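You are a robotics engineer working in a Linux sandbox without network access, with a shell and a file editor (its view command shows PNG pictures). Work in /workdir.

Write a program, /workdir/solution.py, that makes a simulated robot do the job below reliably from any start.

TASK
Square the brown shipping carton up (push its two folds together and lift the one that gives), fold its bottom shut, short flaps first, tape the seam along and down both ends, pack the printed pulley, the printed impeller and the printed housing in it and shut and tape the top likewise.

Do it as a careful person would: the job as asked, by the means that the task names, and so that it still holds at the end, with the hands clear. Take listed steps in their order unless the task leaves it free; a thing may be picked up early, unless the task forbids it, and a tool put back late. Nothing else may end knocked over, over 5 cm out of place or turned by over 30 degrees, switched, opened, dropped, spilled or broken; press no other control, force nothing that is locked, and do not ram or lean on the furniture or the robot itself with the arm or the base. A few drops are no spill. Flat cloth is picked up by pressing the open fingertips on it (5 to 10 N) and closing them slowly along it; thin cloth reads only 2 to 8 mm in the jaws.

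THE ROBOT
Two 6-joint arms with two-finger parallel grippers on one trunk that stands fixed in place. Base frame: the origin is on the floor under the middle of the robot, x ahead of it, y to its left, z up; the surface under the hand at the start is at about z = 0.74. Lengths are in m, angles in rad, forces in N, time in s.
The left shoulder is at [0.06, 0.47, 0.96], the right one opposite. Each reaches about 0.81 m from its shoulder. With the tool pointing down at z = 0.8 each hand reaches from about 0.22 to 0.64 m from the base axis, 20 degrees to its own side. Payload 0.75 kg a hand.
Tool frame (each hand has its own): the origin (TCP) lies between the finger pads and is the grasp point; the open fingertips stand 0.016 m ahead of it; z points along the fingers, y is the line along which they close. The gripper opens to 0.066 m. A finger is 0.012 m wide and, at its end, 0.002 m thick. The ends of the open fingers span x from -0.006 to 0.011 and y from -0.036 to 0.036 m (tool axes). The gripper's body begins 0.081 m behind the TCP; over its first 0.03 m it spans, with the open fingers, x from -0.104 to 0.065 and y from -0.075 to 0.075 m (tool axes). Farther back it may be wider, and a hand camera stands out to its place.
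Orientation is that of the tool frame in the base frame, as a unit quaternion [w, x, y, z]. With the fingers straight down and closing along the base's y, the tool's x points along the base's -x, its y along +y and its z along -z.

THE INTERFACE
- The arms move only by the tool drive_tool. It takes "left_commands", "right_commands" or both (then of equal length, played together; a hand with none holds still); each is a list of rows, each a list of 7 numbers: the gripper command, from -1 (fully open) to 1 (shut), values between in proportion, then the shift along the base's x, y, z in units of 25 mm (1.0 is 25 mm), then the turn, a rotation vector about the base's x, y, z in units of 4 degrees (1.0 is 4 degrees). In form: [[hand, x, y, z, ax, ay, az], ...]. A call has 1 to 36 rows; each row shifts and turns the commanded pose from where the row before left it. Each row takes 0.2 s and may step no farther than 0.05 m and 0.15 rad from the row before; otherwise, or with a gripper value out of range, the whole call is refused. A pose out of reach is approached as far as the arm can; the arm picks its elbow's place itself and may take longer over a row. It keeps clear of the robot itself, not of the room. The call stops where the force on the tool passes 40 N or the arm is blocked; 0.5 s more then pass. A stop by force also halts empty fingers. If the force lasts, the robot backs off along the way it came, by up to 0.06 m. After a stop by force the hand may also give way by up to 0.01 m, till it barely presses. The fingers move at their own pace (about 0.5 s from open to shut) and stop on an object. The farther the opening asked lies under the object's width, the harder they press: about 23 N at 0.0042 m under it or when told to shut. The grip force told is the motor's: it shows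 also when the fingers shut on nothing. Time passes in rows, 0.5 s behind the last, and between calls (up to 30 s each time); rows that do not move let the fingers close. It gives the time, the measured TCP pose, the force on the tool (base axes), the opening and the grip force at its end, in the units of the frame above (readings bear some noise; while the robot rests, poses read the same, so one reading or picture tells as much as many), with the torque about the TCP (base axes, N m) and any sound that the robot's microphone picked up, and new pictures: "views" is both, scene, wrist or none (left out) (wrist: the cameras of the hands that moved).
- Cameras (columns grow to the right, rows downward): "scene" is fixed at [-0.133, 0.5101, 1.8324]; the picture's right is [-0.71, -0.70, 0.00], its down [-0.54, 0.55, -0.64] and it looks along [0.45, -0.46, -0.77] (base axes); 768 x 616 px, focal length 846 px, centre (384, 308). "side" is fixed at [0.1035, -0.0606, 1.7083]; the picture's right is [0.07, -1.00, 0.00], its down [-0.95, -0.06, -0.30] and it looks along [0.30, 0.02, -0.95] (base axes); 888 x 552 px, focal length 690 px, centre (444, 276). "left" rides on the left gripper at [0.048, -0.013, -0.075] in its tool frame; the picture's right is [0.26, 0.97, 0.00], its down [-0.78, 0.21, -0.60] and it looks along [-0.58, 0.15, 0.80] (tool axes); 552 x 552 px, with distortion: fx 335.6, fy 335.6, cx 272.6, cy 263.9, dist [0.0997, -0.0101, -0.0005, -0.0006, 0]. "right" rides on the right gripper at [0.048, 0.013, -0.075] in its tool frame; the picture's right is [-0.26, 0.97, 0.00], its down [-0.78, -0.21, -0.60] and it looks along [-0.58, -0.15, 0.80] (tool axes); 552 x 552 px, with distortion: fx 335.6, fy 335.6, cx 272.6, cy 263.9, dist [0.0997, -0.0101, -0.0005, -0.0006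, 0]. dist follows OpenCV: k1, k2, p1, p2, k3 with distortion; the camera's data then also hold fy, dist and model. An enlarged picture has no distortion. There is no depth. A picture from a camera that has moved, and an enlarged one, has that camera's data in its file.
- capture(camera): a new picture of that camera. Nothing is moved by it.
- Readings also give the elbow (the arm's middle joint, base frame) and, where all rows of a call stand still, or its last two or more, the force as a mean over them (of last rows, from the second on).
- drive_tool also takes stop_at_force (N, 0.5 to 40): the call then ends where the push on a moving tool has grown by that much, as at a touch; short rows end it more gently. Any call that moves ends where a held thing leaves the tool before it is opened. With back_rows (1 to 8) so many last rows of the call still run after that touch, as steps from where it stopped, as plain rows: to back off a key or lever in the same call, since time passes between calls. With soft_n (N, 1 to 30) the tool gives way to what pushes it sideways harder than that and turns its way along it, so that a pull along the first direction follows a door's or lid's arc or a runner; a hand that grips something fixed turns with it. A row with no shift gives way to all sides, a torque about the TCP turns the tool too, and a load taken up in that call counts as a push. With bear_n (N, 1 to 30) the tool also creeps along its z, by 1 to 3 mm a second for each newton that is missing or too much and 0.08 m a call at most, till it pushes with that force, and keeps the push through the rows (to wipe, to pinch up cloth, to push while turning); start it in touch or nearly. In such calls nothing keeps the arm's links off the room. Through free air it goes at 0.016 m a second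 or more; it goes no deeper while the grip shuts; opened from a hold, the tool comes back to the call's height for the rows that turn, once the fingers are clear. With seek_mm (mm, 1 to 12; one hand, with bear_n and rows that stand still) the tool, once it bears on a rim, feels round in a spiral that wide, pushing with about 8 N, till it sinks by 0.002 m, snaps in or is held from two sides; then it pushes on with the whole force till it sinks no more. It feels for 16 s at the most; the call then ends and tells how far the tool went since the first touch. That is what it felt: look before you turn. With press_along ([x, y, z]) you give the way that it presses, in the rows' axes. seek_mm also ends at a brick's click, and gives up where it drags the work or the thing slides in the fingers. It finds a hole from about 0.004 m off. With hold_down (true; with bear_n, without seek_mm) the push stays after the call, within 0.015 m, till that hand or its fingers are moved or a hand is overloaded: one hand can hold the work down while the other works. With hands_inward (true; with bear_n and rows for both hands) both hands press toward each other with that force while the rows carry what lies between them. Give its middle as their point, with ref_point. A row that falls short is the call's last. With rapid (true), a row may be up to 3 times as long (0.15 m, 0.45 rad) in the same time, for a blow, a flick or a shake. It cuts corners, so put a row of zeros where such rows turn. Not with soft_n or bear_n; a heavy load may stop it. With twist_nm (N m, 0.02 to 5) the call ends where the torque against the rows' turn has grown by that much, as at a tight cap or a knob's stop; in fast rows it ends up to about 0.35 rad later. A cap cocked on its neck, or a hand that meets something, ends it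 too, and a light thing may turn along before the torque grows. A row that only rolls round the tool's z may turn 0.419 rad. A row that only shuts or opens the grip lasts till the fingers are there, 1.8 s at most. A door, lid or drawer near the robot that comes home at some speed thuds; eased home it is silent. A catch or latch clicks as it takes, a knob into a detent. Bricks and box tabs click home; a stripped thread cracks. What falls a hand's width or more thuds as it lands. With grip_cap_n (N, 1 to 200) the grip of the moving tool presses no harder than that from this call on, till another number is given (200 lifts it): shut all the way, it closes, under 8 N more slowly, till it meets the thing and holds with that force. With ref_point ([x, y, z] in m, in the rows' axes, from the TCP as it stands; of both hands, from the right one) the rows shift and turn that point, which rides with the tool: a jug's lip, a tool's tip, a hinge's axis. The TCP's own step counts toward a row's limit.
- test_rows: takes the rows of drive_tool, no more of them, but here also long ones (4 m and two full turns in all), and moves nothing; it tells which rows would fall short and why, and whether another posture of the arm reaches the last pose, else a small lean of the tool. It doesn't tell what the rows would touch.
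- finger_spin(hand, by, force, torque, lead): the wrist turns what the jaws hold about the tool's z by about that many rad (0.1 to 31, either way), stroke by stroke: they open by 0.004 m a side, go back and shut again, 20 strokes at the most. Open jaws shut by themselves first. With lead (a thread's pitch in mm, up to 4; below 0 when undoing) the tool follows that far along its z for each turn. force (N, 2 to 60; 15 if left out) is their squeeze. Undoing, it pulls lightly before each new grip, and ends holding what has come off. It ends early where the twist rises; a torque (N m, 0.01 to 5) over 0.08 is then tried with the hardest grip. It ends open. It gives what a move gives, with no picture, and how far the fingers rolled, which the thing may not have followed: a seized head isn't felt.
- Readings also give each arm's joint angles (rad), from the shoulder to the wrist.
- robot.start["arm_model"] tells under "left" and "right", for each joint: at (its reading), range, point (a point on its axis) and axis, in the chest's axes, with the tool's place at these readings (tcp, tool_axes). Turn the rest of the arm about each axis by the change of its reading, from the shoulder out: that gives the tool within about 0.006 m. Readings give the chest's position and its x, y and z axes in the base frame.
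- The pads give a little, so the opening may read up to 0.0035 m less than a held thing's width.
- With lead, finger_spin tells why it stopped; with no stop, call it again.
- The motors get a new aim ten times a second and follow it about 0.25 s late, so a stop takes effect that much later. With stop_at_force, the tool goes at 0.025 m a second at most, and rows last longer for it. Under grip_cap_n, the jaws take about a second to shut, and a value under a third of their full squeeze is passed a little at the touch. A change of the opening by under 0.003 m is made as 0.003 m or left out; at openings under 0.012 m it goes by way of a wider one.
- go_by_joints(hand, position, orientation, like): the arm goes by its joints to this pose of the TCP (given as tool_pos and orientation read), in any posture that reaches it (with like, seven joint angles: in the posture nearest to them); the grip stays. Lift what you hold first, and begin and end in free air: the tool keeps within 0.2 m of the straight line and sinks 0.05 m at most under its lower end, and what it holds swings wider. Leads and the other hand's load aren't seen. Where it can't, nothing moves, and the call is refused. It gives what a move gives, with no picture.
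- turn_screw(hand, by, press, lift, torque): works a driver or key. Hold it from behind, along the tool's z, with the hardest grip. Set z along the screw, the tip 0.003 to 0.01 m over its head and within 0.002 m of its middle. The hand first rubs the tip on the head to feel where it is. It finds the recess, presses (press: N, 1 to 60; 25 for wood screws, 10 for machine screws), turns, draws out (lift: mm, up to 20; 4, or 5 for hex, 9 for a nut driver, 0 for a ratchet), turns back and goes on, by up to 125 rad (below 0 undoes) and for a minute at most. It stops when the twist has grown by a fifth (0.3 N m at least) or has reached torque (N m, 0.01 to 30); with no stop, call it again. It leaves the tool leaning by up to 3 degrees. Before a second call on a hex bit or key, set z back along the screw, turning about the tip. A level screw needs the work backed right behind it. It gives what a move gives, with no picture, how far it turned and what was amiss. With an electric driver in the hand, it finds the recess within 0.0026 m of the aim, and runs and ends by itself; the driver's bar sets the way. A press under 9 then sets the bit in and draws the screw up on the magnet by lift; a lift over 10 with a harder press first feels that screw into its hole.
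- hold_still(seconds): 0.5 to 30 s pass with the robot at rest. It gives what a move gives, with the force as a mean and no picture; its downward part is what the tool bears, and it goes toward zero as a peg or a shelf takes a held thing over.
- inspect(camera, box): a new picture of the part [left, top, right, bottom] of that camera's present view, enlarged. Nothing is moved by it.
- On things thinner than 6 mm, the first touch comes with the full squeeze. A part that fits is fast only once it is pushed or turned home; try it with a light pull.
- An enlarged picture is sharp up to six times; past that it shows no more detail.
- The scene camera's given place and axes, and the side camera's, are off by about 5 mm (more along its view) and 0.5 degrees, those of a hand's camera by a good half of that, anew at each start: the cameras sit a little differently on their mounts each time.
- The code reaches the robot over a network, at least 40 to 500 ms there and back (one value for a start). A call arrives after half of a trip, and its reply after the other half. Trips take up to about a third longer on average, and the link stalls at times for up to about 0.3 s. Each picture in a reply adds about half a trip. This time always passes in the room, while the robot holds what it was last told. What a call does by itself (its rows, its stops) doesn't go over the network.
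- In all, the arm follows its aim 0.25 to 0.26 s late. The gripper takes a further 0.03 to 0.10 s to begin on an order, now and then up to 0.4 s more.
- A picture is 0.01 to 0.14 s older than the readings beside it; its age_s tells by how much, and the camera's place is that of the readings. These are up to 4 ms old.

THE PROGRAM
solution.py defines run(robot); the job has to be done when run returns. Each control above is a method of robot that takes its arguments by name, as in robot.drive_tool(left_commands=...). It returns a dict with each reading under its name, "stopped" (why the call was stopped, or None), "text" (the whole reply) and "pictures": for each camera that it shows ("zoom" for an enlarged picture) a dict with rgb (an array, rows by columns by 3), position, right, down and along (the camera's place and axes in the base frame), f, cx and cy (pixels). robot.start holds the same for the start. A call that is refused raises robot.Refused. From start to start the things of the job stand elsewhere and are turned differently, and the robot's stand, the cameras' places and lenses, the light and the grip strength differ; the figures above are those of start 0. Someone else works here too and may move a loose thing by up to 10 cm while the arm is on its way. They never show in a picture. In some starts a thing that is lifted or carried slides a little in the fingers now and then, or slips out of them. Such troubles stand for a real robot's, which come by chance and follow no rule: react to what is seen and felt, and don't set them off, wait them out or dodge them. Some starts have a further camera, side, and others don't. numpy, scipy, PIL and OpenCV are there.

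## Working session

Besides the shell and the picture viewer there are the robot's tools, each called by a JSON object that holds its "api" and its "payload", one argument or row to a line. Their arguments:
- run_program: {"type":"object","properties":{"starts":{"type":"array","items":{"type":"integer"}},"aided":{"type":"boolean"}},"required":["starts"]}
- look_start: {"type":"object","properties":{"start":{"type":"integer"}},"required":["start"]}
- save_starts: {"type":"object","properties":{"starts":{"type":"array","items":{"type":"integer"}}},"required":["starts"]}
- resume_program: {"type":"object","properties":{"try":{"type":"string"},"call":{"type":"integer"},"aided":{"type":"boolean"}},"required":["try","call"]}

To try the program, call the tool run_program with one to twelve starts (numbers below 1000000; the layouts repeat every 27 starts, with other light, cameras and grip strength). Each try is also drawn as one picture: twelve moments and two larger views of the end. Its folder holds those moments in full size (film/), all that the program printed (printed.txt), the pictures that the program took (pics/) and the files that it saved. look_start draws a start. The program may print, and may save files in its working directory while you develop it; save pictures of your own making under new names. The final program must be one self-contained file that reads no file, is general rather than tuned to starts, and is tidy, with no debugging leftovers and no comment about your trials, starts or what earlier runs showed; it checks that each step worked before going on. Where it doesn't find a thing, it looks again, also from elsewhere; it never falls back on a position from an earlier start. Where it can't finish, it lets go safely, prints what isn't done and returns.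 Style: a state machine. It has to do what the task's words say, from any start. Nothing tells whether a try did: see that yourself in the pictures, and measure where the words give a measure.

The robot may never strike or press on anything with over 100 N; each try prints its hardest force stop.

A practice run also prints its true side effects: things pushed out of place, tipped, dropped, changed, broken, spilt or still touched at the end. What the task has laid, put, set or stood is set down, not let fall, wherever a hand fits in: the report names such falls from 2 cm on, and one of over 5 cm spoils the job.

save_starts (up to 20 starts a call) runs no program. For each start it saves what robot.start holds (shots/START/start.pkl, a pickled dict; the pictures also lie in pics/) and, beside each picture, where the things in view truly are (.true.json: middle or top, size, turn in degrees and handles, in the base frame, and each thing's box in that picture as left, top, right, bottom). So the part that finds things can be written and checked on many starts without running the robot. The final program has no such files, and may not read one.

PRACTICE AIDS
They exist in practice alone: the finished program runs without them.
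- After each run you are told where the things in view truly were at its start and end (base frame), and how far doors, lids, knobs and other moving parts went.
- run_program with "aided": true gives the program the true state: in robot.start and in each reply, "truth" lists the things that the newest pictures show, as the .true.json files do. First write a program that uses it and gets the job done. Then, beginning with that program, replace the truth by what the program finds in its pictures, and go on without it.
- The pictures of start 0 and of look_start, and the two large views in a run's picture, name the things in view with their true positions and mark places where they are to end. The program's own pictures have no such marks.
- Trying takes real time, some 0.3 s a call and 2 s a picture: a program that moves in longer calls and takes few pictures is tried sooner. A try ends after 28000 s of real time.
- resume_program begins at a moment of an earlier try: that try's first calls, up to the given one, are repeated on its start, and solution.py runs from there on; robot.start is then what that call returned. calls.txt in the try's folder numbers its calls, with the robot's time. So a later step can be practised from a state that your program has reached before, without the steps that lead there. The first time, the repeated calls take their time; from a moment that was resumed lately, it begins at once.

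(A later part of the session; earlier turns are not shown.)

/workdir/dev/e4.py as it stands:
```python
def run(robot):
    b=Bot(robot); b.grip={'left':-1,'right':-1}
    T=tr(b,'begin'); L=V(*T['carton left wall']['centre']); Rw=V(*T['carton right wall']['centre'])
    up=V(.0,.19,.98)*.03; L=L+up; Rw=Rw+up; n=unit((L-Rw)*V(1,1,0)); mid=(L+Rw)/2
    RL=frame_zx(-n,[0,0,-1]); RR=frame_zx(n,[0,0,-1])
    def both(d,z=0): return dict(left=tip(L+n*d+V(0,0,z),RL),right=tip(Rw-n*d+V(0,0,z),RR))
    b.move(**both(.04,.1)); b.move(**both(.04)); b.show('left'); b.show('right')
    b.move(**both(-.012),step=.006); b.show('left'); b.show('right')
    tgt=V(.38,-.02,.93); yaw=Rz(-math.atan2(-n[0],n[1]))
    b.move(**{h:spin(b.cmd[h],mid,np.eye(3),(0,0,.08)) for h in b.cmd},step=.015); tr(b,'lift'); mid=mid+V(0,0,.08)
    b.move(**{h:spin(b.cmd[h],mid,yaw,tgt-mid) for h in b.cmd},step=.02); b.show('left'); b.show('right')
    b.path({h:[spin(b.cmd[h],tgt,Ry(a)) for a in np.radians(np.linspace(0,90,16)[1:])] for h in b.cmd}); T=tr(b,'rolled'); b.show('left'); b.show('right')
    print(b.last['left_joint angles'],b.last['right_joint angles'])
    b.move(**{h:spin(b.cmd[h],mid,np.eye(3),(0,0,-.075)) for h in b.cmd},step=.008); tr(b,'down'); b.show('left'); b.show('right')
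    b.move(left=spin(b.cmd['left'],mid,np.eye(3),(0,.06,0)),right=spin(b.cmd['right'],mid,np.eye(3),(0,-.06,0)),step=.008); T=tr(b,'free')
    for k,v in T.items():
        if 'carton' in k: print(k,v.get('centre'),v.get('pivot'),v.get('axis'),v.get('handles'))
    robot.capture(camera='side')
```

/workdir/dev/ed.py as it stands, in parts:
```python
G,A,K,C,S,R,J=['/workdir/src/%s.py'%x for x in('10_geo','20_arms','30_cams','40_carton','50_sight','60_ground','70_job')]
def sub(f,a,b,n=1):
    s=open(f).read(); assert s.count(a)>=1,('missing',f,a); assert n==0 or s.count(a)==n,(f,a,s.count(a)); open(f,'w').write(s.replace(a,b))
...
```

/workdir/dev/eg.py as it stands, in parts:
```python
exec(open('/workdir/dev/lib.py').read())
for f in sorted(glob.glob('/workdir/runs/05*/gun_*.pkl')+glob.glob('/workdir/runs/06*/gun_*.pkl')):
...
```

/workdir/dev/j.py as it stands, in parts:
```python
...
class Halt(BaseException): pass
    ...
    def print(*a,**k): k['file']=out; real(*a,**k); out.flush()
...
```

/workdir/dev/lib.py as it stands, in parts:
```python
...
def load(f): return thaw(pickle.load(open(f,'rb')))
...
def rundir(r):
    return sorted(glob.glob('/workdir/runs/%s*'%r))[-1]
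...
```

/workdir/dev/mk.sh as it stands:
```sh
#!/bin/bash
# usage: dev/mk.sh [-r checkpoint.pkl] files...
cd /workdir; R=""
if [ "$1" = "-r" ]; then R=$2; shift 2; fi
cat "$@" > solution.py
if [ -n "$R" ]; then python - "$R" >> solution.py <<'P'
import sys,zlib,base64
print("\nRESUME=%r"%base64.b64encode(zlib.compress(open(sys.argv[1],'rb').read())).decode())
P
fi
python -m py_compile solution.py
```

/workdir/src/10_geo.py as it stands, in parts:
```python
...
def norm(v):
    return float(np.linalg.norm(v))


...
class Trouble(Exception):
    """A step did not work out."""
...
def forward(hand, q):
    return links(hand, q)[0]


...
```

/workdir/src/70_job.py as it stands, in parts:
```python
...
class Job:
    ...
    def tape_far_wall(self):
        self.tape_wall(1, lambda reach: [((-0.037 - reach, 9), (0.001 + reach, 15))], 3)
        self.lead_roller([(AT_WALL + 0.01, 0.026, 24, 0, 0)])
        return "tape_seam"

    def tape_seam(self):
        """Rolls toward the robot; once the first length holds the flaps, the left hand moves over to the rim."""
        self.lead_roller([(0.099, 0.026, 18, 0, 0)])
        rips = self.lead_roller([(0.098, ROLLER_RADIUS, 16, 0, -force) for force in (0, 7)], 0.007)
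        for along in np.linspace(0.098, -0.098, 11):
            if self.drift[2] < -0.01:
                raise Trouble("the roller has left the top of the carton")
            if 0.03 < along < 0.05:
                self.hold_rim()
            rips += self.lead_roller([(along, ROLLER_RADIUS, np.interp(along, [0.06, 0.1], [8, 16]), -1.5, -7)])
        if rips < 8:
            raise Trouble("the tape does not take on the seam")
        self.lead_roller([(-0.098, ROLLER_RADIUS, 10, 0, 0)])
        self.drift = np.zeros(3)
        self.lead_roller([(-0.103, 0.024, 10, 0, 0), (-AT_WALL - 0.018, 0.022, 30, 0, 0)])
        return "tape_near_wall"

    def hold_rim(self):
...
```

```bash
cd /workdir; cat dev/lib.py | head -60; ls runs/066_start121/pics | tail
```

```text
import pickle,sys,glob,json,os
for f in sorted(glob.glob('/workdir/src/*.py')): exec(open(f).read())
from PIL import Image
np.set_printoptions(precision=3,suppress=True,linewidth=190)
exec(open('/workdir/dev/j.py').read().split("for _n,_r in")[0])
def load(f): return thaw(pickle.load(open(f,'rb')))
def loadck(f): n,name,J=pickle.load(open(f,'rb')); return thaw(J)
def rundir(r):
    return sorted(glob.glob('/workdir/runs/%s*'%r))[-1]
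def crop(v,at,r,size,lines=(),img=None):
    c=v.pixel(at); R=r*v.focal[0]/norm(at-v.pose.p); k=size/2/R; M=np.array([[k,0,size/2-k*c[0]],[0,k,size/2-k*c[1]]])
    im=cv2.warpAffine(v.rgb if img is None else img,M,(size,size))
    for ls,col in lines:
        for q in ls:
            px=v.pixel(q)
            if px.min()>-5000: cv2.polylines(im,[((px*k+M[:,2])*8).round().astype(np.int32)],True,col,1,cv2.LINE_AA,3)
    return im
def whole(v,size,lines=()):
    k=size/max(v.size); im=np.zeros((size,size,3),np.uint8); a=cv2.resize(v.rgb,None,fx=k,fy=k,interpolation=cv2.INTER_AREA); im[:a.shape[0],:a.shape[1]]=a[:size,:size]
    for ls,col in lines:
        for q in ls:
            px=v.pixel(q)
            if px.min()>-5000: cv2.polylines(im,[(px*k*8).round().astype(np.int32)],True,col,1,cv2.LINE_AA,3)
    return im
def sheet(rows,out='/tmp/o.png'):
    w=max(len(r) for r in rows); Image.fromarray(np.vstack([np.hstack(r+[np.zeros_like(r[0])]*(w-len(r))) for r in rows])).save(out)
def rings(solids): return [s[k:k+20] for s in solids if len(s)==40 for k in(0,20)]+[s[list(i)] for s in solids if len(s)==8 for i in((0,2,6,4),(1,3,7,5))]
MAG,CYAN=(255,0,255),(0,255,255)
def picview(run,n,ck=None):
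    """the View taken by call n of a run"""
    d=rundir(run); J=loadck([f for f in sorted(glob.glob(d+'/ck_*.pkl')) if int(os.path.basename(f)[3:6])<=n][-1]); A=J.arms
    A.reading=[l for l in pickle.load(open(d+'/log.pkl','rb')) if l['n']<n][-1]['r']
    caps=[int(l.split()[0]) for l in open(d+'/calls.txt') if 'capture' in l]; f=sorted(glob.glob(d+'/pics/*[ted].json'))[caps.index(n)-len(caps)]; p=json.load(open(f)); p['rgb']=np.array(Image.open(glob.glob(f[:-5]+'.[pj][np]g')[0]).convert('RGB'))
    return View(f[:-5].split('_')[-1],p,A,J.edge).correct(A.zero,J.errors)
613_side.json
613_side.png
620_side.json
620_side.png
624_side.json
624_side.png
634_side.json
634_side.png
638_side.json
638_side.png
```

View /workdir/runs/066_start121/film/11_935s.png

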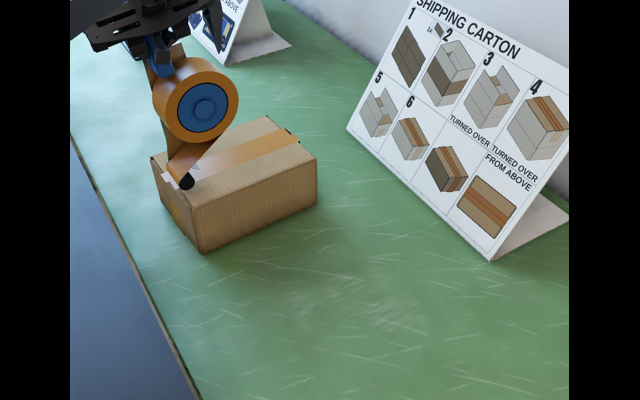

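```bash
cd /workdir; python - <<'P'
exec(open('/workdir/dev/lib.py').read())
for run in ('066','064_start121','064_start125'):
    L=pickle.load(open(rundir(run)+'/log.pkl','rb'))
    print(run)
    prev=None
    for l in L:
        if l['state'] in('tape_seam',) and l['n']>500:
            r=l['r']; P=forward('right',np.delete(r['right_joint angles'],2)+l['zero']['right'])
            if prev is None or norm(P.p-prev)>.004: print(' ',l['n'],round(r['clock'],2),(P.p*1e3).round(),repr(r.get('heard')))
            prev=P.p
print([l['r']['text'] for l in L if l['r'].get('heard')][-3])
P
```

```text
066
  567 897.0 [ 459.  -47. 1076.] None
  568 898.5 [ 462.  -46. 1057.] None
  570 899.7 [ 463.  -41. 1057.] None
  571 900.5 [ 458.  -40. 1058.] 'rip'
  572 901.4 [ 455.  -44. 1059.] None
  580 915.8 [ 437.  -48. 1059.] 'rip'
  581 917.0 [ 418.  -49. 1059.] 'rip'
  582 918.1 [ 395.  -47. 1059.] None
  584 919.4 [ 375.  -47. 1060.] 'rip'
  585 920.5 [ 356.  -48. 1059.] None
  586 921.6 [ 335.  -47. 1059.] 'rip'
  588 922.9 [ 318.  -49. 1059.] None
  589 924.0 [ 298.  -51. 1059.] 'rip'
  591 926.6 [ 296.  -69. 1077.] None
064_start121
  572 954.4 [ 460.  -49. 1077.] None
  573 955.9 [ 464.  -49. 1064.] None
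  577 958.8 [ 457.  -48. 1065.] 'rip'
  585 971.3 [ 439.  -51. 1065.] 'rip'
  586 972.4 [ 419.  -51. 1065.] 'rip'
  587 973.5 [ 399.  -50. 1065.] 'rip'
  589 974.8 [ 378.  -50. 1065.] 'rip'
  590 975.9 [ 360.  -50. 1065.] None
  591 977.0 [ 339.  -51. 1065.] 'rip'
  593 978.4 [ 321.  -52. 1065.] 'rip'
  594 979.6 [ 300.  -51. 1066.] 'rip'
  596 983.7 [ 177.  -52. 1059.] None
064_start125
  590 868.2 [ 465.  -40. 1073.] None
  591 869.7 [ 471.  -43. 1060.] 'rip'
  594 871.4 [ 464.  -37. 1061.] 'rip'
  595 872.2 [ 459.  -40. 1061.] 'rip'
  602 883.3 [ 440.  -41. 1061.] 'rip'
  603 884.3 [ 421.  -42. 1062.] None
  604 885.3 [ 400.  -42. 1061.] 'rip'
  606 886.5 [ 380.  -42. 1062.] 'rip'
  607 887.5 [ 361.  -42. 1062.] 'rip'
  608 888.5 [ 341.  -43. 1061.] None
  610 889.6 [ 322.  -45. 1062.] 'rip'
  611 890.6 [ 301.  -42. 1061.] None
  613 894.5 [ 179.  -42. 1053.] None
clock: 904.9
left_tool_pos: [0.3959, 0.0218, 0.8601]
left_orientation: [0.277, 0.668, 0.646, -0.243]
left_ft_force: [10.2, -6.4, 24.2]
left_moment: [-0.17, 1.0, 0.18]
left_finger_gap: 0.0651
left_finger_force: 0.0
left_joint angles: [0.757, 0.562, 0.0, 1.637, 1.009, 0.595, -1.613]
left_elbow: [0.2132, 0.325, 1.182]
right_tool_pos: [0.1367, -0.0439, 0.9501]
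right_orientation: [-0.473, 0.735, -0.457, 0.165]
right_ft_force: [-9.6, 6.7, -9.4]
right_moment: [0.11, 1.16, -0.52]
right_finger_gap: 0.023
right_finger_force: 32.9
right_joint angles: [1.751, 0.133, 0.0, 2.166, -1.445, 0.876, 0.768]
right_elbow: [0.0419, -0.3731, 1.2491]
left joints allow a turn about the tool's z of: [1.396, -4.712]
right joints allow a turn about the tool's z of: [2.269, -3.665]
chest position: [-0.0002, -0.0001, 0.96]
chest axes: [[1.0, 0.0, 0.0003], [0.0, 1.0, 0.0001], [-0.0003, -0.0001, 1.0]]
heard: rip
stops so far: 1, the hardest at 47 N
```

```bash
cd /workdir; cat dev/ed.py; python - <<'P'
exec(open('/workdir/dev/ed.py').read())
sub(J,'''        for along in np.linspace(0.098, -0.098, 11):
            if self.drift[2] < -0.01:
                raise Trouble("the roller has left the top of the carton")
            if 0.03 < along < 0.05:
                self.hold_rim()''','''        for along in np.linspace(0.098, -0.098, 16):
            if self.drift[2] < -0.01:
                raise Trouble("the roller has left the top of the carton")
            if 0.04 < along < 0.05:
                self.hold_rim()''')
sub(J,'if rips < 8:','if rips < 7:')
P
python -c "
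import numpy as np; print(np.linspace(.098,-.098,16))"
cat > dev/x.py <<'P'
FIX=False; MAXT=5
def STOP(J,name):
    return name!='choose' and J.visits[name,len(J.taped)]>5
P
dev/mk.sh src/*.py dev/j.py dev/x.py
```

```text
G,A,K,C,S,R,J=['/workdir/src/%s.py'%x for x in('10_geo','20_arms','30_cams','40_carton','50_sight','60_ground','70_job')]
def sub(f,a,b,n=1):
    s=open(f).read(); assert s.count(a)>=1,('missing',f,a); assert n==0 or s.count(a)==n,(f,a,s.count(a)); open(f,'w').write(s.replace(a,b))
def span(f,a,b,new):
    s=open(f).read(); i=s.index(a); j=s.index(b,i) if b else len(s); open(f,'w').write(s[:i]+new+s[j:])
[ 0.098       0.08493333  0.07186667  0.0588      0.04573333  0.03266667
  0.0196      0.00653333 -0.00653333 -0.0196     -0.03266667 -0.04573333
 -0.0588     -0.07186667 -0.08493333 -0.098     ]
```

{"api": "run_program", "payload": {
  "starts": [141,157,159,136,138,142],
  "aided": true
}}

```text
start 141: the program ran to its end; ended at 833 s after 627 calls; force stops 3, the hardest at 43 N; side effects: order gun is still touched; picture: runs/067_start141/film.png
truly, at the start (base frame, m): brown shipping carton middle [0.341, -0.196, 0.742], turned -88.0 degrees; printed pulley middle [0.315, 0.016, 0.755], turned -24.0 degrees; brown shipping carton inside top [0.296, -0.198, 0.818], turned -88.0 degrees; printed impeller middle [0.503, 0.063, 0.754], turned 159.0 degrees; printed housing middle [0.609, -0.134, 0.757], turned -112.0 degrees; brown shipping carton back top flap middle [0.434, -0.343, 0.751], turned to 0.0 degrees (shut 90.0, open 0.0); brown shipping carton back wall middle [0.345, -0.346, 0.751], turned to 178.0 degrees (shut 90.0, open 0.0); brown shipping carton front top flap middle [0.429, -0.194, 0.742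], turned to 0.0 degrees (shut 90.0, open 0.0); brown shipping carton back bottom flap middle [0.256, -0.349, 0.751], turned to 0.0 degrees (shut 90.0, open 0.0); brown shipping carton left top flap middle [0.424, -0.159, 0.748], turned to 0.0 degrees (shut 90.0, open 0.0); brown shipping carton left wall middle [0.339, -0.161, 0.748], turned to 2.0 degrees (shut 90.0, open 0.0); brown shipping carton front bottom flap middle [0.252, -0.199, 0.742], turned to 0.0 degrees (shut 90.0, open 0.0); brown shipping carton left bottom flap middle [0.255, -0.164, 0.748], turned to 0.0 degrees (shut 90.0, open 0.0); blue tape gun middle [0.577, -0.667, 0.769], turned 8.0 degrees; leaflet middle [0.796, -0.254, 0.873], turned -94.0 degrees
truly, at the end (base frame, m): brown shipping carton middle [0.363, 0.037, 0.866], turned -179.0 degrees; printed pulley middle [0.428, 0.361, 0.755], turned 36.0 degrees; brown shipping carton inside top [0.364, -0.04, 0.911], turned -179.0 degrees; printed impeller middle [0.338, 0.343, 0.754], turned 114.0 degrees; printed housing middle [0.358, 0.432, 0.757], turned -74.0 degrees; brown shipping carton front bottom flap middle [0.363, -0.002, 0.917], turned to 90.3 degrees (shut 90.0, open 0.0); blue tape gun middle [0.121, -0.103, 0.989], turned -1.0 degrees; brown shipping carton left bottom flap middle [0.435, -0.038, 0.913], turned to 90.2 degrees (shut 90.0, open 0.0); brown shipping carton right bottom flap middle [0.288, -0.043, 0.913], turned to 91.0 degrees (shut 90.0, open 0.0); brown shipping carton back bottom flap middle [0.359, -0.079, 0.917], turned to 89.8 degrees (shut 90.0, open 0.0); brown shipping carton left wall middle [0.473, -0.038, 0.866], turned to 87.8 degrees (shut 90.0, open 0.0); brown shipping carton right wall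 middle [0.25, -0.042, 0.866], turned to 87.8 degrees (shut 90.0, open 0.0); brown shipping carton back wall middle [0.36, -0.117, 0.866], turned to 92.2 degrees (shut 90.0, open 0.0); brown shipping carton front top flap middle [0.363, 0.036, 0.778], turned to 1.5 degrees (shut 90.0, open 0.0); brown shipping carton left top flap middle [0.473, -0.038, 0.782], turned to 0.0 degrees (shut 90.0, open 0.0); brown shipping carton right top flap middle [0.25, -0.042, 0.782], turned to 0.0 degrees (shut 90.0, open 0.0)
truly, parts that move: brown shipping carton back top flap turns from 90 (shut) to 0 (open) degrees: 0 at the start, -11.8 to 7.5 on the way, 0.5 at the end; brown shipping carton back wall turns from 90 (shut) to 0 (open) degrees: 178 at the start, 45 to 178 on the way, 92.2 at the end; brown shipping carton front top flap turns from 90 (shut) to 0 (open) degrees: 0 at the start, -6 to 4.3 on the way, 1.5 at the end; brown shipping carton back bottom flap turns from 90 (shut) to 0 (open) degrees: 0 at the start, -1.5 to 90.4 on the way, 89.8 at the end; brown shipping carton left top flap turns from 90 (shut) to 0 (open) degrees: 0 at the start, 0 to 0 on the way, 0 at the end; brown shipping carton left wall turns from 90 (shut) to 0 (open) degrees: 2 at the start, 2 to 135 on the way, 87.8 at the end; brown shipping carton front bottom flap turns from 90 (shut) to 0 (open) degrees: 0 at the start, -1.5 to 90.4 on the way, 90.3 at the end; brown shipping carton left bottom flap turns from 90 (shut) to 0 (open) degrees: 0 at the start, -1 to 167.4 on the way, 90.2 at the end
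END choose #627 t=833 troubles 5

start 157: the program ran to its end; ended at 1063 s after 660 calls; force stops 0; side effects: none; picture: runs/067_start157/film.png
truly, at the start (base frame, m): brown shipping carton middle [0.295, -0.22, 0.742], turned -85.0 degrees; printed pulley middle [0.468, -0.025, 0.755], turned 100.0 degrees; brown shipping carton inside top [0.251, -0.223, 0.818], turned -85.0 degrees; printed impeller middle [0.294, 0.081, 0.754], turned 166.0 degrees; printed housing middle [0.522, -0.124, 0.757], turned 168.0 degrees; brown shipping carton back wall middle [0.308, -0.369, 0.751], turned to 178.0 degrees (shut 90.0, open 0.0); brown shipping carton back top flap middle [0.397, -0.362, 0.751], turned to 0.0 degrees (shut 90.0, open 0.0); brown shipping carton back bottom flap middle [0.22, -0.377, 0.751], turned to 0.0 degrees (shut 90.0, open 0.0); brown shipping carton front top flap middle [0.384, -0.212, 0.742], turned to 0.0 degrees (shut 90.0, open 0.0); brown shipping carton left wall middle [0.292, -0.185, 0.748], turned to 2.0 degrees (shut 90.0, open 0.0); brown shipping carton left top flap middle [0.377, -0.178, 0.748], turned to 0.0 degrees (shut 90.0, open 0.0); brown shipping carton front bottom flap middle [0.207, -0.227, 0.742], turned to 0.0 degrees (shut 90.0, open 0.0); brown shipping carton left bottom flap middle [0.208, -0.192, 0.748], turned to 0.0 degrees (shut 90.0, open 0.0); blue tape gun middle [0.468, -0.561, 0.769], turned -4.0 degrees; red scrap tray middle [0.49, 0.28, 0.754], turned -90.0 degrees; leaflet middle [0.752, -0.304, 0.873], turned -88.0 degrees
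truly, at the end (base frame, m): brown shipping carton middle [0.388, 0.03, 0.793], turned 1.0 degrees; thumb nut middle [0.424, 0.487, 0.834], turned -90.0 degrees; extruder cover middle [0.44, 0.53, 0.831], turned -90.0 degrees; idler lever middle [0.422, 0.528, 0.811], turned -90.0 degrees; blue tape gun middle [0.481, -0.565, 0.769], turned -5.0 degrees
truly, parts that move: brown shipping carton back wall turns from 90 (shut) to 0 (open) degrees: 178 at the start, 45 to 178 on the way, 92.5 at the end; brown shipping carton back top flap turns from 90 (shut) to 0 (open) degrees: 0 at the start, -92.2 to 90.3 on the way, 90.1 at the end; brown shipping carton back bottom flap turns from 90 (shut) to 0 (open) degrees: 0 at the start, -1 to 90.3 on the way, 89.9 at the end; brown shipping carton front top flap turns from 90 (shut) to 0 (open) degrees: 0 at the start, -91.3 to 90.4 on the way, 90.3 at the end; brown shipping carton left wall turns from 90 (shut) to 0 (open) degrees: 2 at the start, 2 to 135 on the way, 87.5 at the end; brown shipping carton left top flap turns from 90 (shut) to 0 (open) degrees: 0 at the start, -0.5 to 161.3 on the way, 90 at the end; brown shipping carton front bottom flap turns from 90 (shut) to 0 (open) degrees: 0 at the start, 0 to 90.4 on the way, 90 at the end; brown shipping carton left bottom flap turns from 90 (shut) to 0 (open) degrees: 0 at the start, 0 to 168.9 on the way, 89.7 at the end
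END finish #660 t=1063 troubles 1

start 159: the program ran to its end; ended at 758 s after 550 calls; force stops 1, the hardest at 47 N; side effects: none; picture: runs/067_start159/film.png
truly, at the start (base frame, m): brown shipping carton middle [0.418, -0.142, 0.742], turned -69.0 degrees; printed pulley middle [0.634, -0.069, 0.755], turned 80.0 degrees; brown shipping carton inside top [0.377, -0.158, 0.818], turned -69.0 degrees; printed impeller middle [0.485, 0.178, 0.754], turned -154.0 degrees; printed housing middle [0.352, 0.07, 0.757], turned 36.0 degrees; brown shipping carton front bottom flap middle [0.336, -0.174, 0.742], turned to 0.0 degrees (shut 90.0, open 0.0); brown shipping carton left bottom flap middle [0.327, -0.14, 0.748], turned to 0.0 degrees (shut 90.0, open 0.0); brown shipping carton back bottom flap middle [0.39, -0.314, 0.751], turned to 0.0 degrees (shut 90.0, open 0.0); brown shipping carton left wall middle [0.406, -0.109, 0.748], turned to 2.0 degrees (shut 90.0, open 0.0); brown shipping carton back wall middle [0.472, -0.282, 0.751], turned to 178.0 degrees (shut 90.0, open 0.0); brown shipping carton right bottom flap middle [0.406, -0.345, 0.744], turned to -0.0 degrees (shut 90.0, open 0.0); brown shipping carton right wall middle [0.485, -0.315, 0.744], turned to 2.0 degrees (shut 90.0, open 0.0); brown shipping carton front top flap middle [0.501, -0.11, 0.742], turned to 0.0 degrees (shut 90.0, open 0.0); brown shipping carton left top flap middle [0.485, -0.079, 0.748], turned to 0.0 degrees (shut 90.0, open 0.0); brown shipping carton back top flap middle [0.555, -0.25, 0.751], turned to 0.0 degrees (shut 90.0, open 0.0); brown shipping carton right top flap middle [0.564, -0.284, 0.744], turned to -0.0 degrees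 (shut 90.0, open 0.0)
truly, at the end (base frame, m): brown shipping carton middle [0.392, 0.151, 0.792], turned 0.0 degrees; printed pulley middle [0.368, 0.044, 0.761], turned 125.0 degrees; brown shipping carton inside top [0.392, 0.074, 0.748], turned 0.0 degrees; brown shipping carton front top flap middle [0.392, 0.178, 0.87], turned to -44.6 degrees (shut 90.0, open 0.0); brown shipping carton left top flap middle [0.283, 0.074, 0.877], turned to 0.0 degrees (shut 90.0, open 0.0); brown shipping carton back top flap middle [0.398, -0.03, 0.87], turned to -45.8 degrees (shut 90.0, open 0.0); brown shipping carton right top flap middle [0.507, 0.074, 0.877], turned to -0.0 degrees (shut 90.0, open 0.0); brown shipping carton left wall middle [0.283, 0.074, 0.792], turned to 87.5 degrees (shut 90.0, open 0.0); brown shipping carton front bottom flap middle [0.392, 0.113, 0.742], turned to 90.2 degrees (shut 90.0, open 0.0); brown shipping carton right wall middle [0.507, 0.074, 0.792], turned to 87.5 degrees (shut 90.0, open 0.0); brown shipping carton back wall middle [0.398, -0.003, 0.792], turned to 92.5 degrees (shut 90.0, open 0.0); brown shipping carton left bottom flap middle [0.321, 0.076, 0.746], turned to 89.9 degrees (shut 90.0, open 0.0); brown shipping carton right bottom flap middle [0.469, 0.072, 0.746], turned to 89.9 degrees (shut 90.0, open 0.0); brown shipping carton back bottom flap middle [0.398, 0.035, 0.742], turned to 90.0 degrees (shut 90.0, open 0.0); thumb nut middle [0.524, 0.487, 0.834], turned -90.0 degrees; red scrap tray middle [0.59, 0.28, 0.754], turned -90.0 degrees
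truly, parts that move: brown shipping carton front bottom flap turns from 90 (shut) to 0 (open) degrees: 0 at the start, -0.5 to 90.4 on the way, 90.2 at the end; brown shipping carton left bottom flap turns from 90 (shut) to 0 (open) degrees: 0 at the start, 0 to 166.3 on the way, 89.9 at the end; brown shipping carton back bottom flap turns from 90 (shut) to 0 (open) degrees: 0 at the start, 0 to 90.3 on the way, 90 at the end; brown shipping carton left wall turns from 90 (shut) to 0 (open) degrees: 2 at the start, 2 to 135 on the way, 87.5 at the end; brown shipping carton back wall turns from 90 (shut) to 0 (open) degrees: 178 at the start, 45 to 178 on the way, 92.5 at the end; brown shipping carton right bottom flap turns from 90 (shut) to 0 (open) degrees: -0 at the start, -0 to 171.9 on the way, 89.9 at the end; brown shipping carton right wall turns from 90 (shut) to 0 (open) degrees: 2 at the start, 2 to 135 on the way, 87.5 at the end; brown shipping carton front top flap turns from 90 (shut) to 0 (open) degrees: 0 at the start, -90.3 to 4.8 on the way, -44.6 at the end
END pack #550 t=758 troubles 2

start 136: the program ran to its end; ended at 592 s after 372 calls; force stops 0; side effects: none; picture: runs/067_start136/film.png
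truly, at the start (base frame, m): brown shipping carton middle [0.42, -0.045, 0.742], turned -90.0 degrees; printed pulley middle [0.415, 0.139, 0.755], turned -135.0 degrees; brown shipping carton inside top [0.375, -0.045, 0.818], turned -90.0 degrees; printed impeller middle [0.436, 0.26, 0.754], turned 36.0 degrees; printed housing middle [0.33, 0.195, 0.757], turned -102.0 degrees; brown shipping carton left bottom flap middle [0.335, -0.01, 0.748], turned to 0.0 degrees (shut 90.0, open 0.0); brown shipping carton front bottom flap middle [0.331, -0.045, 0.742], turned to 0.0 degrees (shut 90.0, open 0.0); brown shipping carton back bottom flap middle [0.331, -0.195, 0.751], turned to 0.0 degrees (shut 90.0, open 0.0); brown shipping carton left wall middle [0.42, -0.01, 0.748], turned to 2.0 degrees (shut 90.0, open 0.0); brown shipping carton right bottom flap middle [0.335, -0.23, 0.744], turned to -0.0 degrees (shut 90.0, open 0.0); brown shipping carton back wall middle [0.42, -0.195, 0.751], turned to 178.0 degrees (shut 90.0, open 0.0); brown shipping carton right wall middle [0.42, -0.23, 0.744], turned to 2.0 degrees (shut 90.0, open 0.0); brown shipping carton left top flap middle [0.505, -0.01, 0.748], turned to 0.0 degrees (shut 90.0, open 0.0); brown shipping carton front top flap middle [0.509, -0.045, 0.742], turned to 0.0 degrees (shut 90.0, open 0.0); brown shipping carton back top flap middle [0.509, -0.195, 0.751], turned to 0.0 degrees (shut 90.0, open 0.0); brown shipping carton right top flap middle [0.505, -0.23, 0.744], turned to -0.0 degrees (shut 90.0, open 0.0)
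truly, at the end (base frame, m): brown shipping carton middle [0.347, 0.036, 0.866], turned 179.0 degrees; printed pulley middle [0.316, 0.426, 0.755], turned -121.0 degrees; brown shipping carton inside top [0.346, -0.041, 0.911], turned 179.0 degrees; printed impeller middle [0.343, 0.34, 0.754], turned 20.0 degrees; printed housing middle [0.431, 0.356, 0.757], turned -106.0 degrees; brown shipping carton back bottom flap middle [0.339, -0.087, 0.94], turned to 53.3 degrees (shut 90.0, open 0.0); brown shipping carton front bottom flap middle [0.347, 0.005, 0.94], turned to 53.3 degrees (shut 90.0, open 0.0); brown shipping carton right bottom flap middle [0.269, -0.041, 0.913], turned to 89.7 degrees (shut 90.0, open 0.0); brown shipping carton left bottom flap middle [0.417, -0.041, 0.913], turned to 90.0 degrees (shut 90.0, open 0.0); brown shipping carton right wall middle [0.231, -0.039, 0.866], turned to 87.4 degrees (shut 90.0, open 0.0); brown shipping carton back wall middle [0.338, -0.118, 0.866], turned to 92.6 degrees (shut 90.0, open 0.0); brown shipping carton left wall middle [0.455, -0.043, 0.866], turned to 87.4 degrees (shut 90.0, open 0.0); brown shipping carton right top flap middle [0.231, -0.039, 0.782], turned to -0.0 degrees (shut 90.0, open 0.0); brown shipping carton back top flap middle [0.338, -0.117, 0.778], turned to 0.8 degrees (shut 90.0, open 0.0); brown shipping carton front top flap middle [0.347, 0.035, 0.778], turned to 1.0 degrees (shut 90.0, open 0.0); brown shipping carton left top flap middle [0.455, -0.043, 0.782], turned to 0.0 degrees (shut 90.0, open 0.0)
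truly, parts that move: brown shipping carton left bottom flap turns from 90 (shut) to 0 (open) degrees: 0 at the start, 0 to 172 on the way, 90 at the end; brown shipping carton front bottom flap turns from 90 (shut) to 0 (open) degrees: 0 at the start, 0 to 90.3 on the way, 53.3 at the end; brown shipping carton back bottom flap turns from 90 (shut) to 0 (open) degrees: 0 at the start, -0.5 to 90.3 on the way, 53.3 at the end; brown shipping carton left wall turns from 90 (shut) to 0 (open) degrees: 2 at the start, 2 to 135 on the way, 87.4 at the end; brown shipping carton right bottom flap turns from 90 (shut) to 0 (open) degrees: -0 at the start, -0 to 171.8 on the way, 89.7 at the end; brown shipping carton back wall turns from 90 (shut) to 0 (open) degrees: 178 at the start, 45 to 178 on the way, 92.6 at the end; brown shipping carton right wall turns from 90 (shut) to 0 (open) degrees: 2 at the start, 2 to 90.1 on the way, 87.4 at the end; brown shipping carton left top flap turns from 90 (shut) to 0 (open) degrees: 0 at the start, 0 to 0 on the way, 0 at the end
END choose #372 t=592 troubles 5

start 138: the program ran to its end; ended at 1214 s after 788 calls; force stops 0; side effects: none; picture: runs/067_start138/film.png
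truly, at the start (base frame, m): brown shipping carton middle [0.387, -0.104, 0.742], turned -77.0 degrees; printed pulley middle [0.503, 0.069, 0.755], turned 65.0 degrees; brown shipping carton inside top [0.344, -0.113, 0.818], turned -77.0 degrees; printed impeller middle [0.555, 0.166, 0.754], turned -107.0 degrees; printed housing middle [0.356, 0.099, 0.757], turned -172.0 degrees; brown shipping carton back wall middle [0.42, -0.25, 0.751], turned to 178.0 degrees (shut 90.0, open 0.0); brown shipping carton back bottom flap middle [0.334, -0.269, 0.751], turned to 0.0 degrees (shut 90.0, open 0.0); brown shipping carton left wall middle [0.38, -0.069, 0.748], turned to 2.0 degrees (shut 90.0, open 0.0); brown shipping carton front bottom flap middle [0.301, -0.123, 0.742], turned to 0.0 degrees (shut 90.0, open 0.0); brown shipping carton right wall middle [0.428, -0.284, 0.744], turned to 2.0 degrees (shut 90.0, open 0.0); brown shipping carton left bottom flap middle [0.297, -0.088, 0.748], turned to 0.0 degrees (shut 90.0, open 0.0); brown shipping carton back top flap middle [0.507, -0.23, 0.751], turned to 0.0 degrees (shut 90.0, open 0.0); brown shipping carton right bottom flap middle [0.345, -0.303, 0.744], turned to -0.0 degrees (shut 90.0, open 0.0); brown shipping carton front top flap middle [0.474, -0.084, 0.742], turned to 0.0 degrees (shut 90.0, open 0.0); brown shipping carton left top flap middle [0.462, -0.051, 0.748], turned to 0.0 degrees (shut 90.0, open 0.0); brown shipping carton right top flap middle [0.511, -0.265, 0.744], turned to -0.0 degrees (shut 90.0, open 0.0)
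truly, at the end (base frame, m): brown shipping carton middle [0.404, -0.113, 0.793], turned -175.0 degrees; extruder cover middle [0.49, 0.58, 0.831], turned -90.0 degrees; blue tape gun middle [0.535, -0.557, 0.769], turned 4.0 degrees
truly, parts that move: brown shipping carton back wall turns from 90 (shut) to 0 (open) degrees: 178 at the start, 45 to 178 on the way, 92.6 at the end; brown shipping carton back bottom flap turns from 90 (shut) to 0 (open) degrees: 0 at the start, 0 to 90.3 on the way, 89.9 at the end; brown shipping carton left wall turns from 90 (shut) to 0 (open) degrees: 2 at the start, 2 to 135 on the way, 87.4 at the end; brown shipping carton front bottom flap turns from 90 (shut) to 0 (open) degrees: 0 at the start, -1 to 90.4 on the way, 89.9 at the end; brown shipping carton right wall turns from 90 (shut) to 0 (open) degrees: 2 at the start, 2 to 135 on the way, 87.4 at the end; brown shipping carton left bottom flap turns from 90 (shut) to 0 (open) degrees: 0 at the start, 0 to 170.9 on the way, 89.7 at the end; brown shipping carton back top flap turns from 90 (shut) to 0 (open) degrees: 0 at the start, -92.7 to 90.4 on the way, 90.3 at the end; brown shipping carton right bottom flap turns from 90 (shut) to 0 (open) degrees: -0 at the start, -0 to 171.3 on the way, 89.7 at the end
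END finish #788 t=1214 troubles 1

start 142: the program ran to its end; ended at 270 s after 195 calls; force stops 0; side effects: none; picture: runs/067_start142/film.png
truly, at the start (base frame, m): brown shipping carton middle [0.38, -0.184, 0.742], turned -110.0 degrees; printed pulley middle [0.32, 0.052, 0.755], turned -162.0 degrees; brown shipping carton inside top [0.338, -0.169, 0.818], turned -110.0 degrees; printed impeller middle [0.424, 0.144, 0.754], turned 61.0 degrees; printed housing middle [0.417, 0.045, 0.757], turned 117.0 degrees; brown shipping carton left bottom flap middle [0.312, -0.122, 0.748], turned to 0.0 degrees (shut 90.0, open 0.0); brown shipping carton left wall middle [0.392, -0.151, 0.748], turned to 2.0 degrees (shut 90.0, open 0.0); brown shipping carton back wall middle [0.33, -0.325, 0.751], turned to 178.0 degrees (shut 90.0, open 0.0); brown shipping carton front bottom flap middle [0.297, -0.154, 0.742], turned to 0.0 degrees (shut 90.0, open 0.0); brown shipping carton back top flap middle [0.414, -0.355, 0.751], turned to 0.0 degrees (shut 90.0, open 0.0); brown shipping carton front top flap middle [0.464, -0.214, 0.742], turned to 0.0 degrees (shut 90.0, open 0.0); brown shipping carton left top flap middle [0.472, -0.179, 0.748], turned to 0.0 degrees (shut 90.0, open 0.0); brown shipping carton back bottom flap middle [0.246, -0.295, 0.751], turned to 0.0 degrees (shut 90.0, open 0.0); brown shipping carton right wall middle [0.318, -0.358, 0.744], turned to 2.0 degrees (shut 90.0, open 0.0); brown shipping carton right top flap middle [0.398, -0.387, 0.744], turned to -0.0 degrees (shut 90.0, open 0.0); brown shipping carton right bottom flap middle [0.238, -0.329, 0.744], turned to -0.0 degrees (shut 90.0,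 open 0.0)
truly, at the end (base frame, m): brown shipping carton middle [0.282, -0.147, 0.742], turned -111.0 degrees; printed pulley middle [0.371, 0.418, 0.755], turned 122.0 degrees; brown shipping carton inside top [0.24, -0.131, 0.818], turned -111.0 degrees; printed impeller middle [0.354, 0.331, 0.754], turned 48.0 degrees; printed housing middle [0.322, 0.498, 0.757], turned -105.0 degrees; brown shipping carton left wall middle [0.295, -0.114, 0.748], turned to 2.0 degrees (shut 90.0, open 0.0); brown shipping carton left bottom flap middle [0.215, -0.084, 0.748], turned to 0.0 degrees (shut 90.0, open 0.0); brown shipping carton front bottom flap middle [0.199, -0.115, 0.742], turned to 0.1 degrees (shut 90.0, open 0.0); brown shipping carton left top flap middle [0.374, -0.145, 0.748], turned to 0.0 degrees (shut 90.0, open 0.0); brown shipping carton back wall middle [0.228, -0.287, 0.751], turned to 178.0 degrees (shut 90.0, open 0.0); brown shipping carton right wall middle [0.215, -0.32, 0.744], turned to 2.0 degrees (shut 90.0, open 0.0); brown shipping carton right top flap middle [0.295, -0.35, 0.744], turned to -0.0 degrees (shut 90.0, open 0.0); brown shipping carton back top flap middle [0.311, -0.319, 0.751], turned to 0.0 degrees (shut 90.0, open 0.0); brown shipping carton front top flap middle [0.365, -0.179, 0.742], turned to 0.1 degrees (shut 90.0, open 0.0); brown shipping carton back bottom flap middle [0.145, -0.255, 0.751], turned to 0.0 degrees (shut 90.0, open 0.0); blue tape gun middle [0.439, -0.512, 0.769], turned 19.0 degrees
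truly, parts that move: brown shipping carton left bottom flap turns from 90 (shut) to 0 (open) degrees: 0 at the start, 0 to 0 on the way, 0 at the end; brown shipping carton left wall turns from 90 (shut) to 0 (open) degrees: 2 at the start, 2 to 2 on the way, 2 at the end; brown shipping carton back wall turns from 90 (shut) to 0 (open) degrees: 178 at the start, 178 to 178 on the way, 178 at the end; brown shipping carton front bottom flap turns from 90 (shut) to 0 (open) degrees: 0 at the start, 0 to 0.1 on the way, 0.1 at the end; brown shipping carton back top flap turns from 90 (shut) to 0 (open) degrees: 0 at the start, 0 to 0 on the way, 0 at the end; brown shipping carton front top flap turns from 90 (shut) to 0 (open) degrees: 0 at the start, 0 to 0.1 on the way, 0.1 at the end; brown shipping carton left top flap turns from 90 (shut) to 0 (open) degrees: 0 at the start, 0 to 0 on the way, 0 at the end; brown shipping carton back bottom flap turns from 90 (shut) to 0 (open) degrees: 0 at the start, 0 to 0 on the way, 0 at the end
END choose #195 t=270 troubles 5
```

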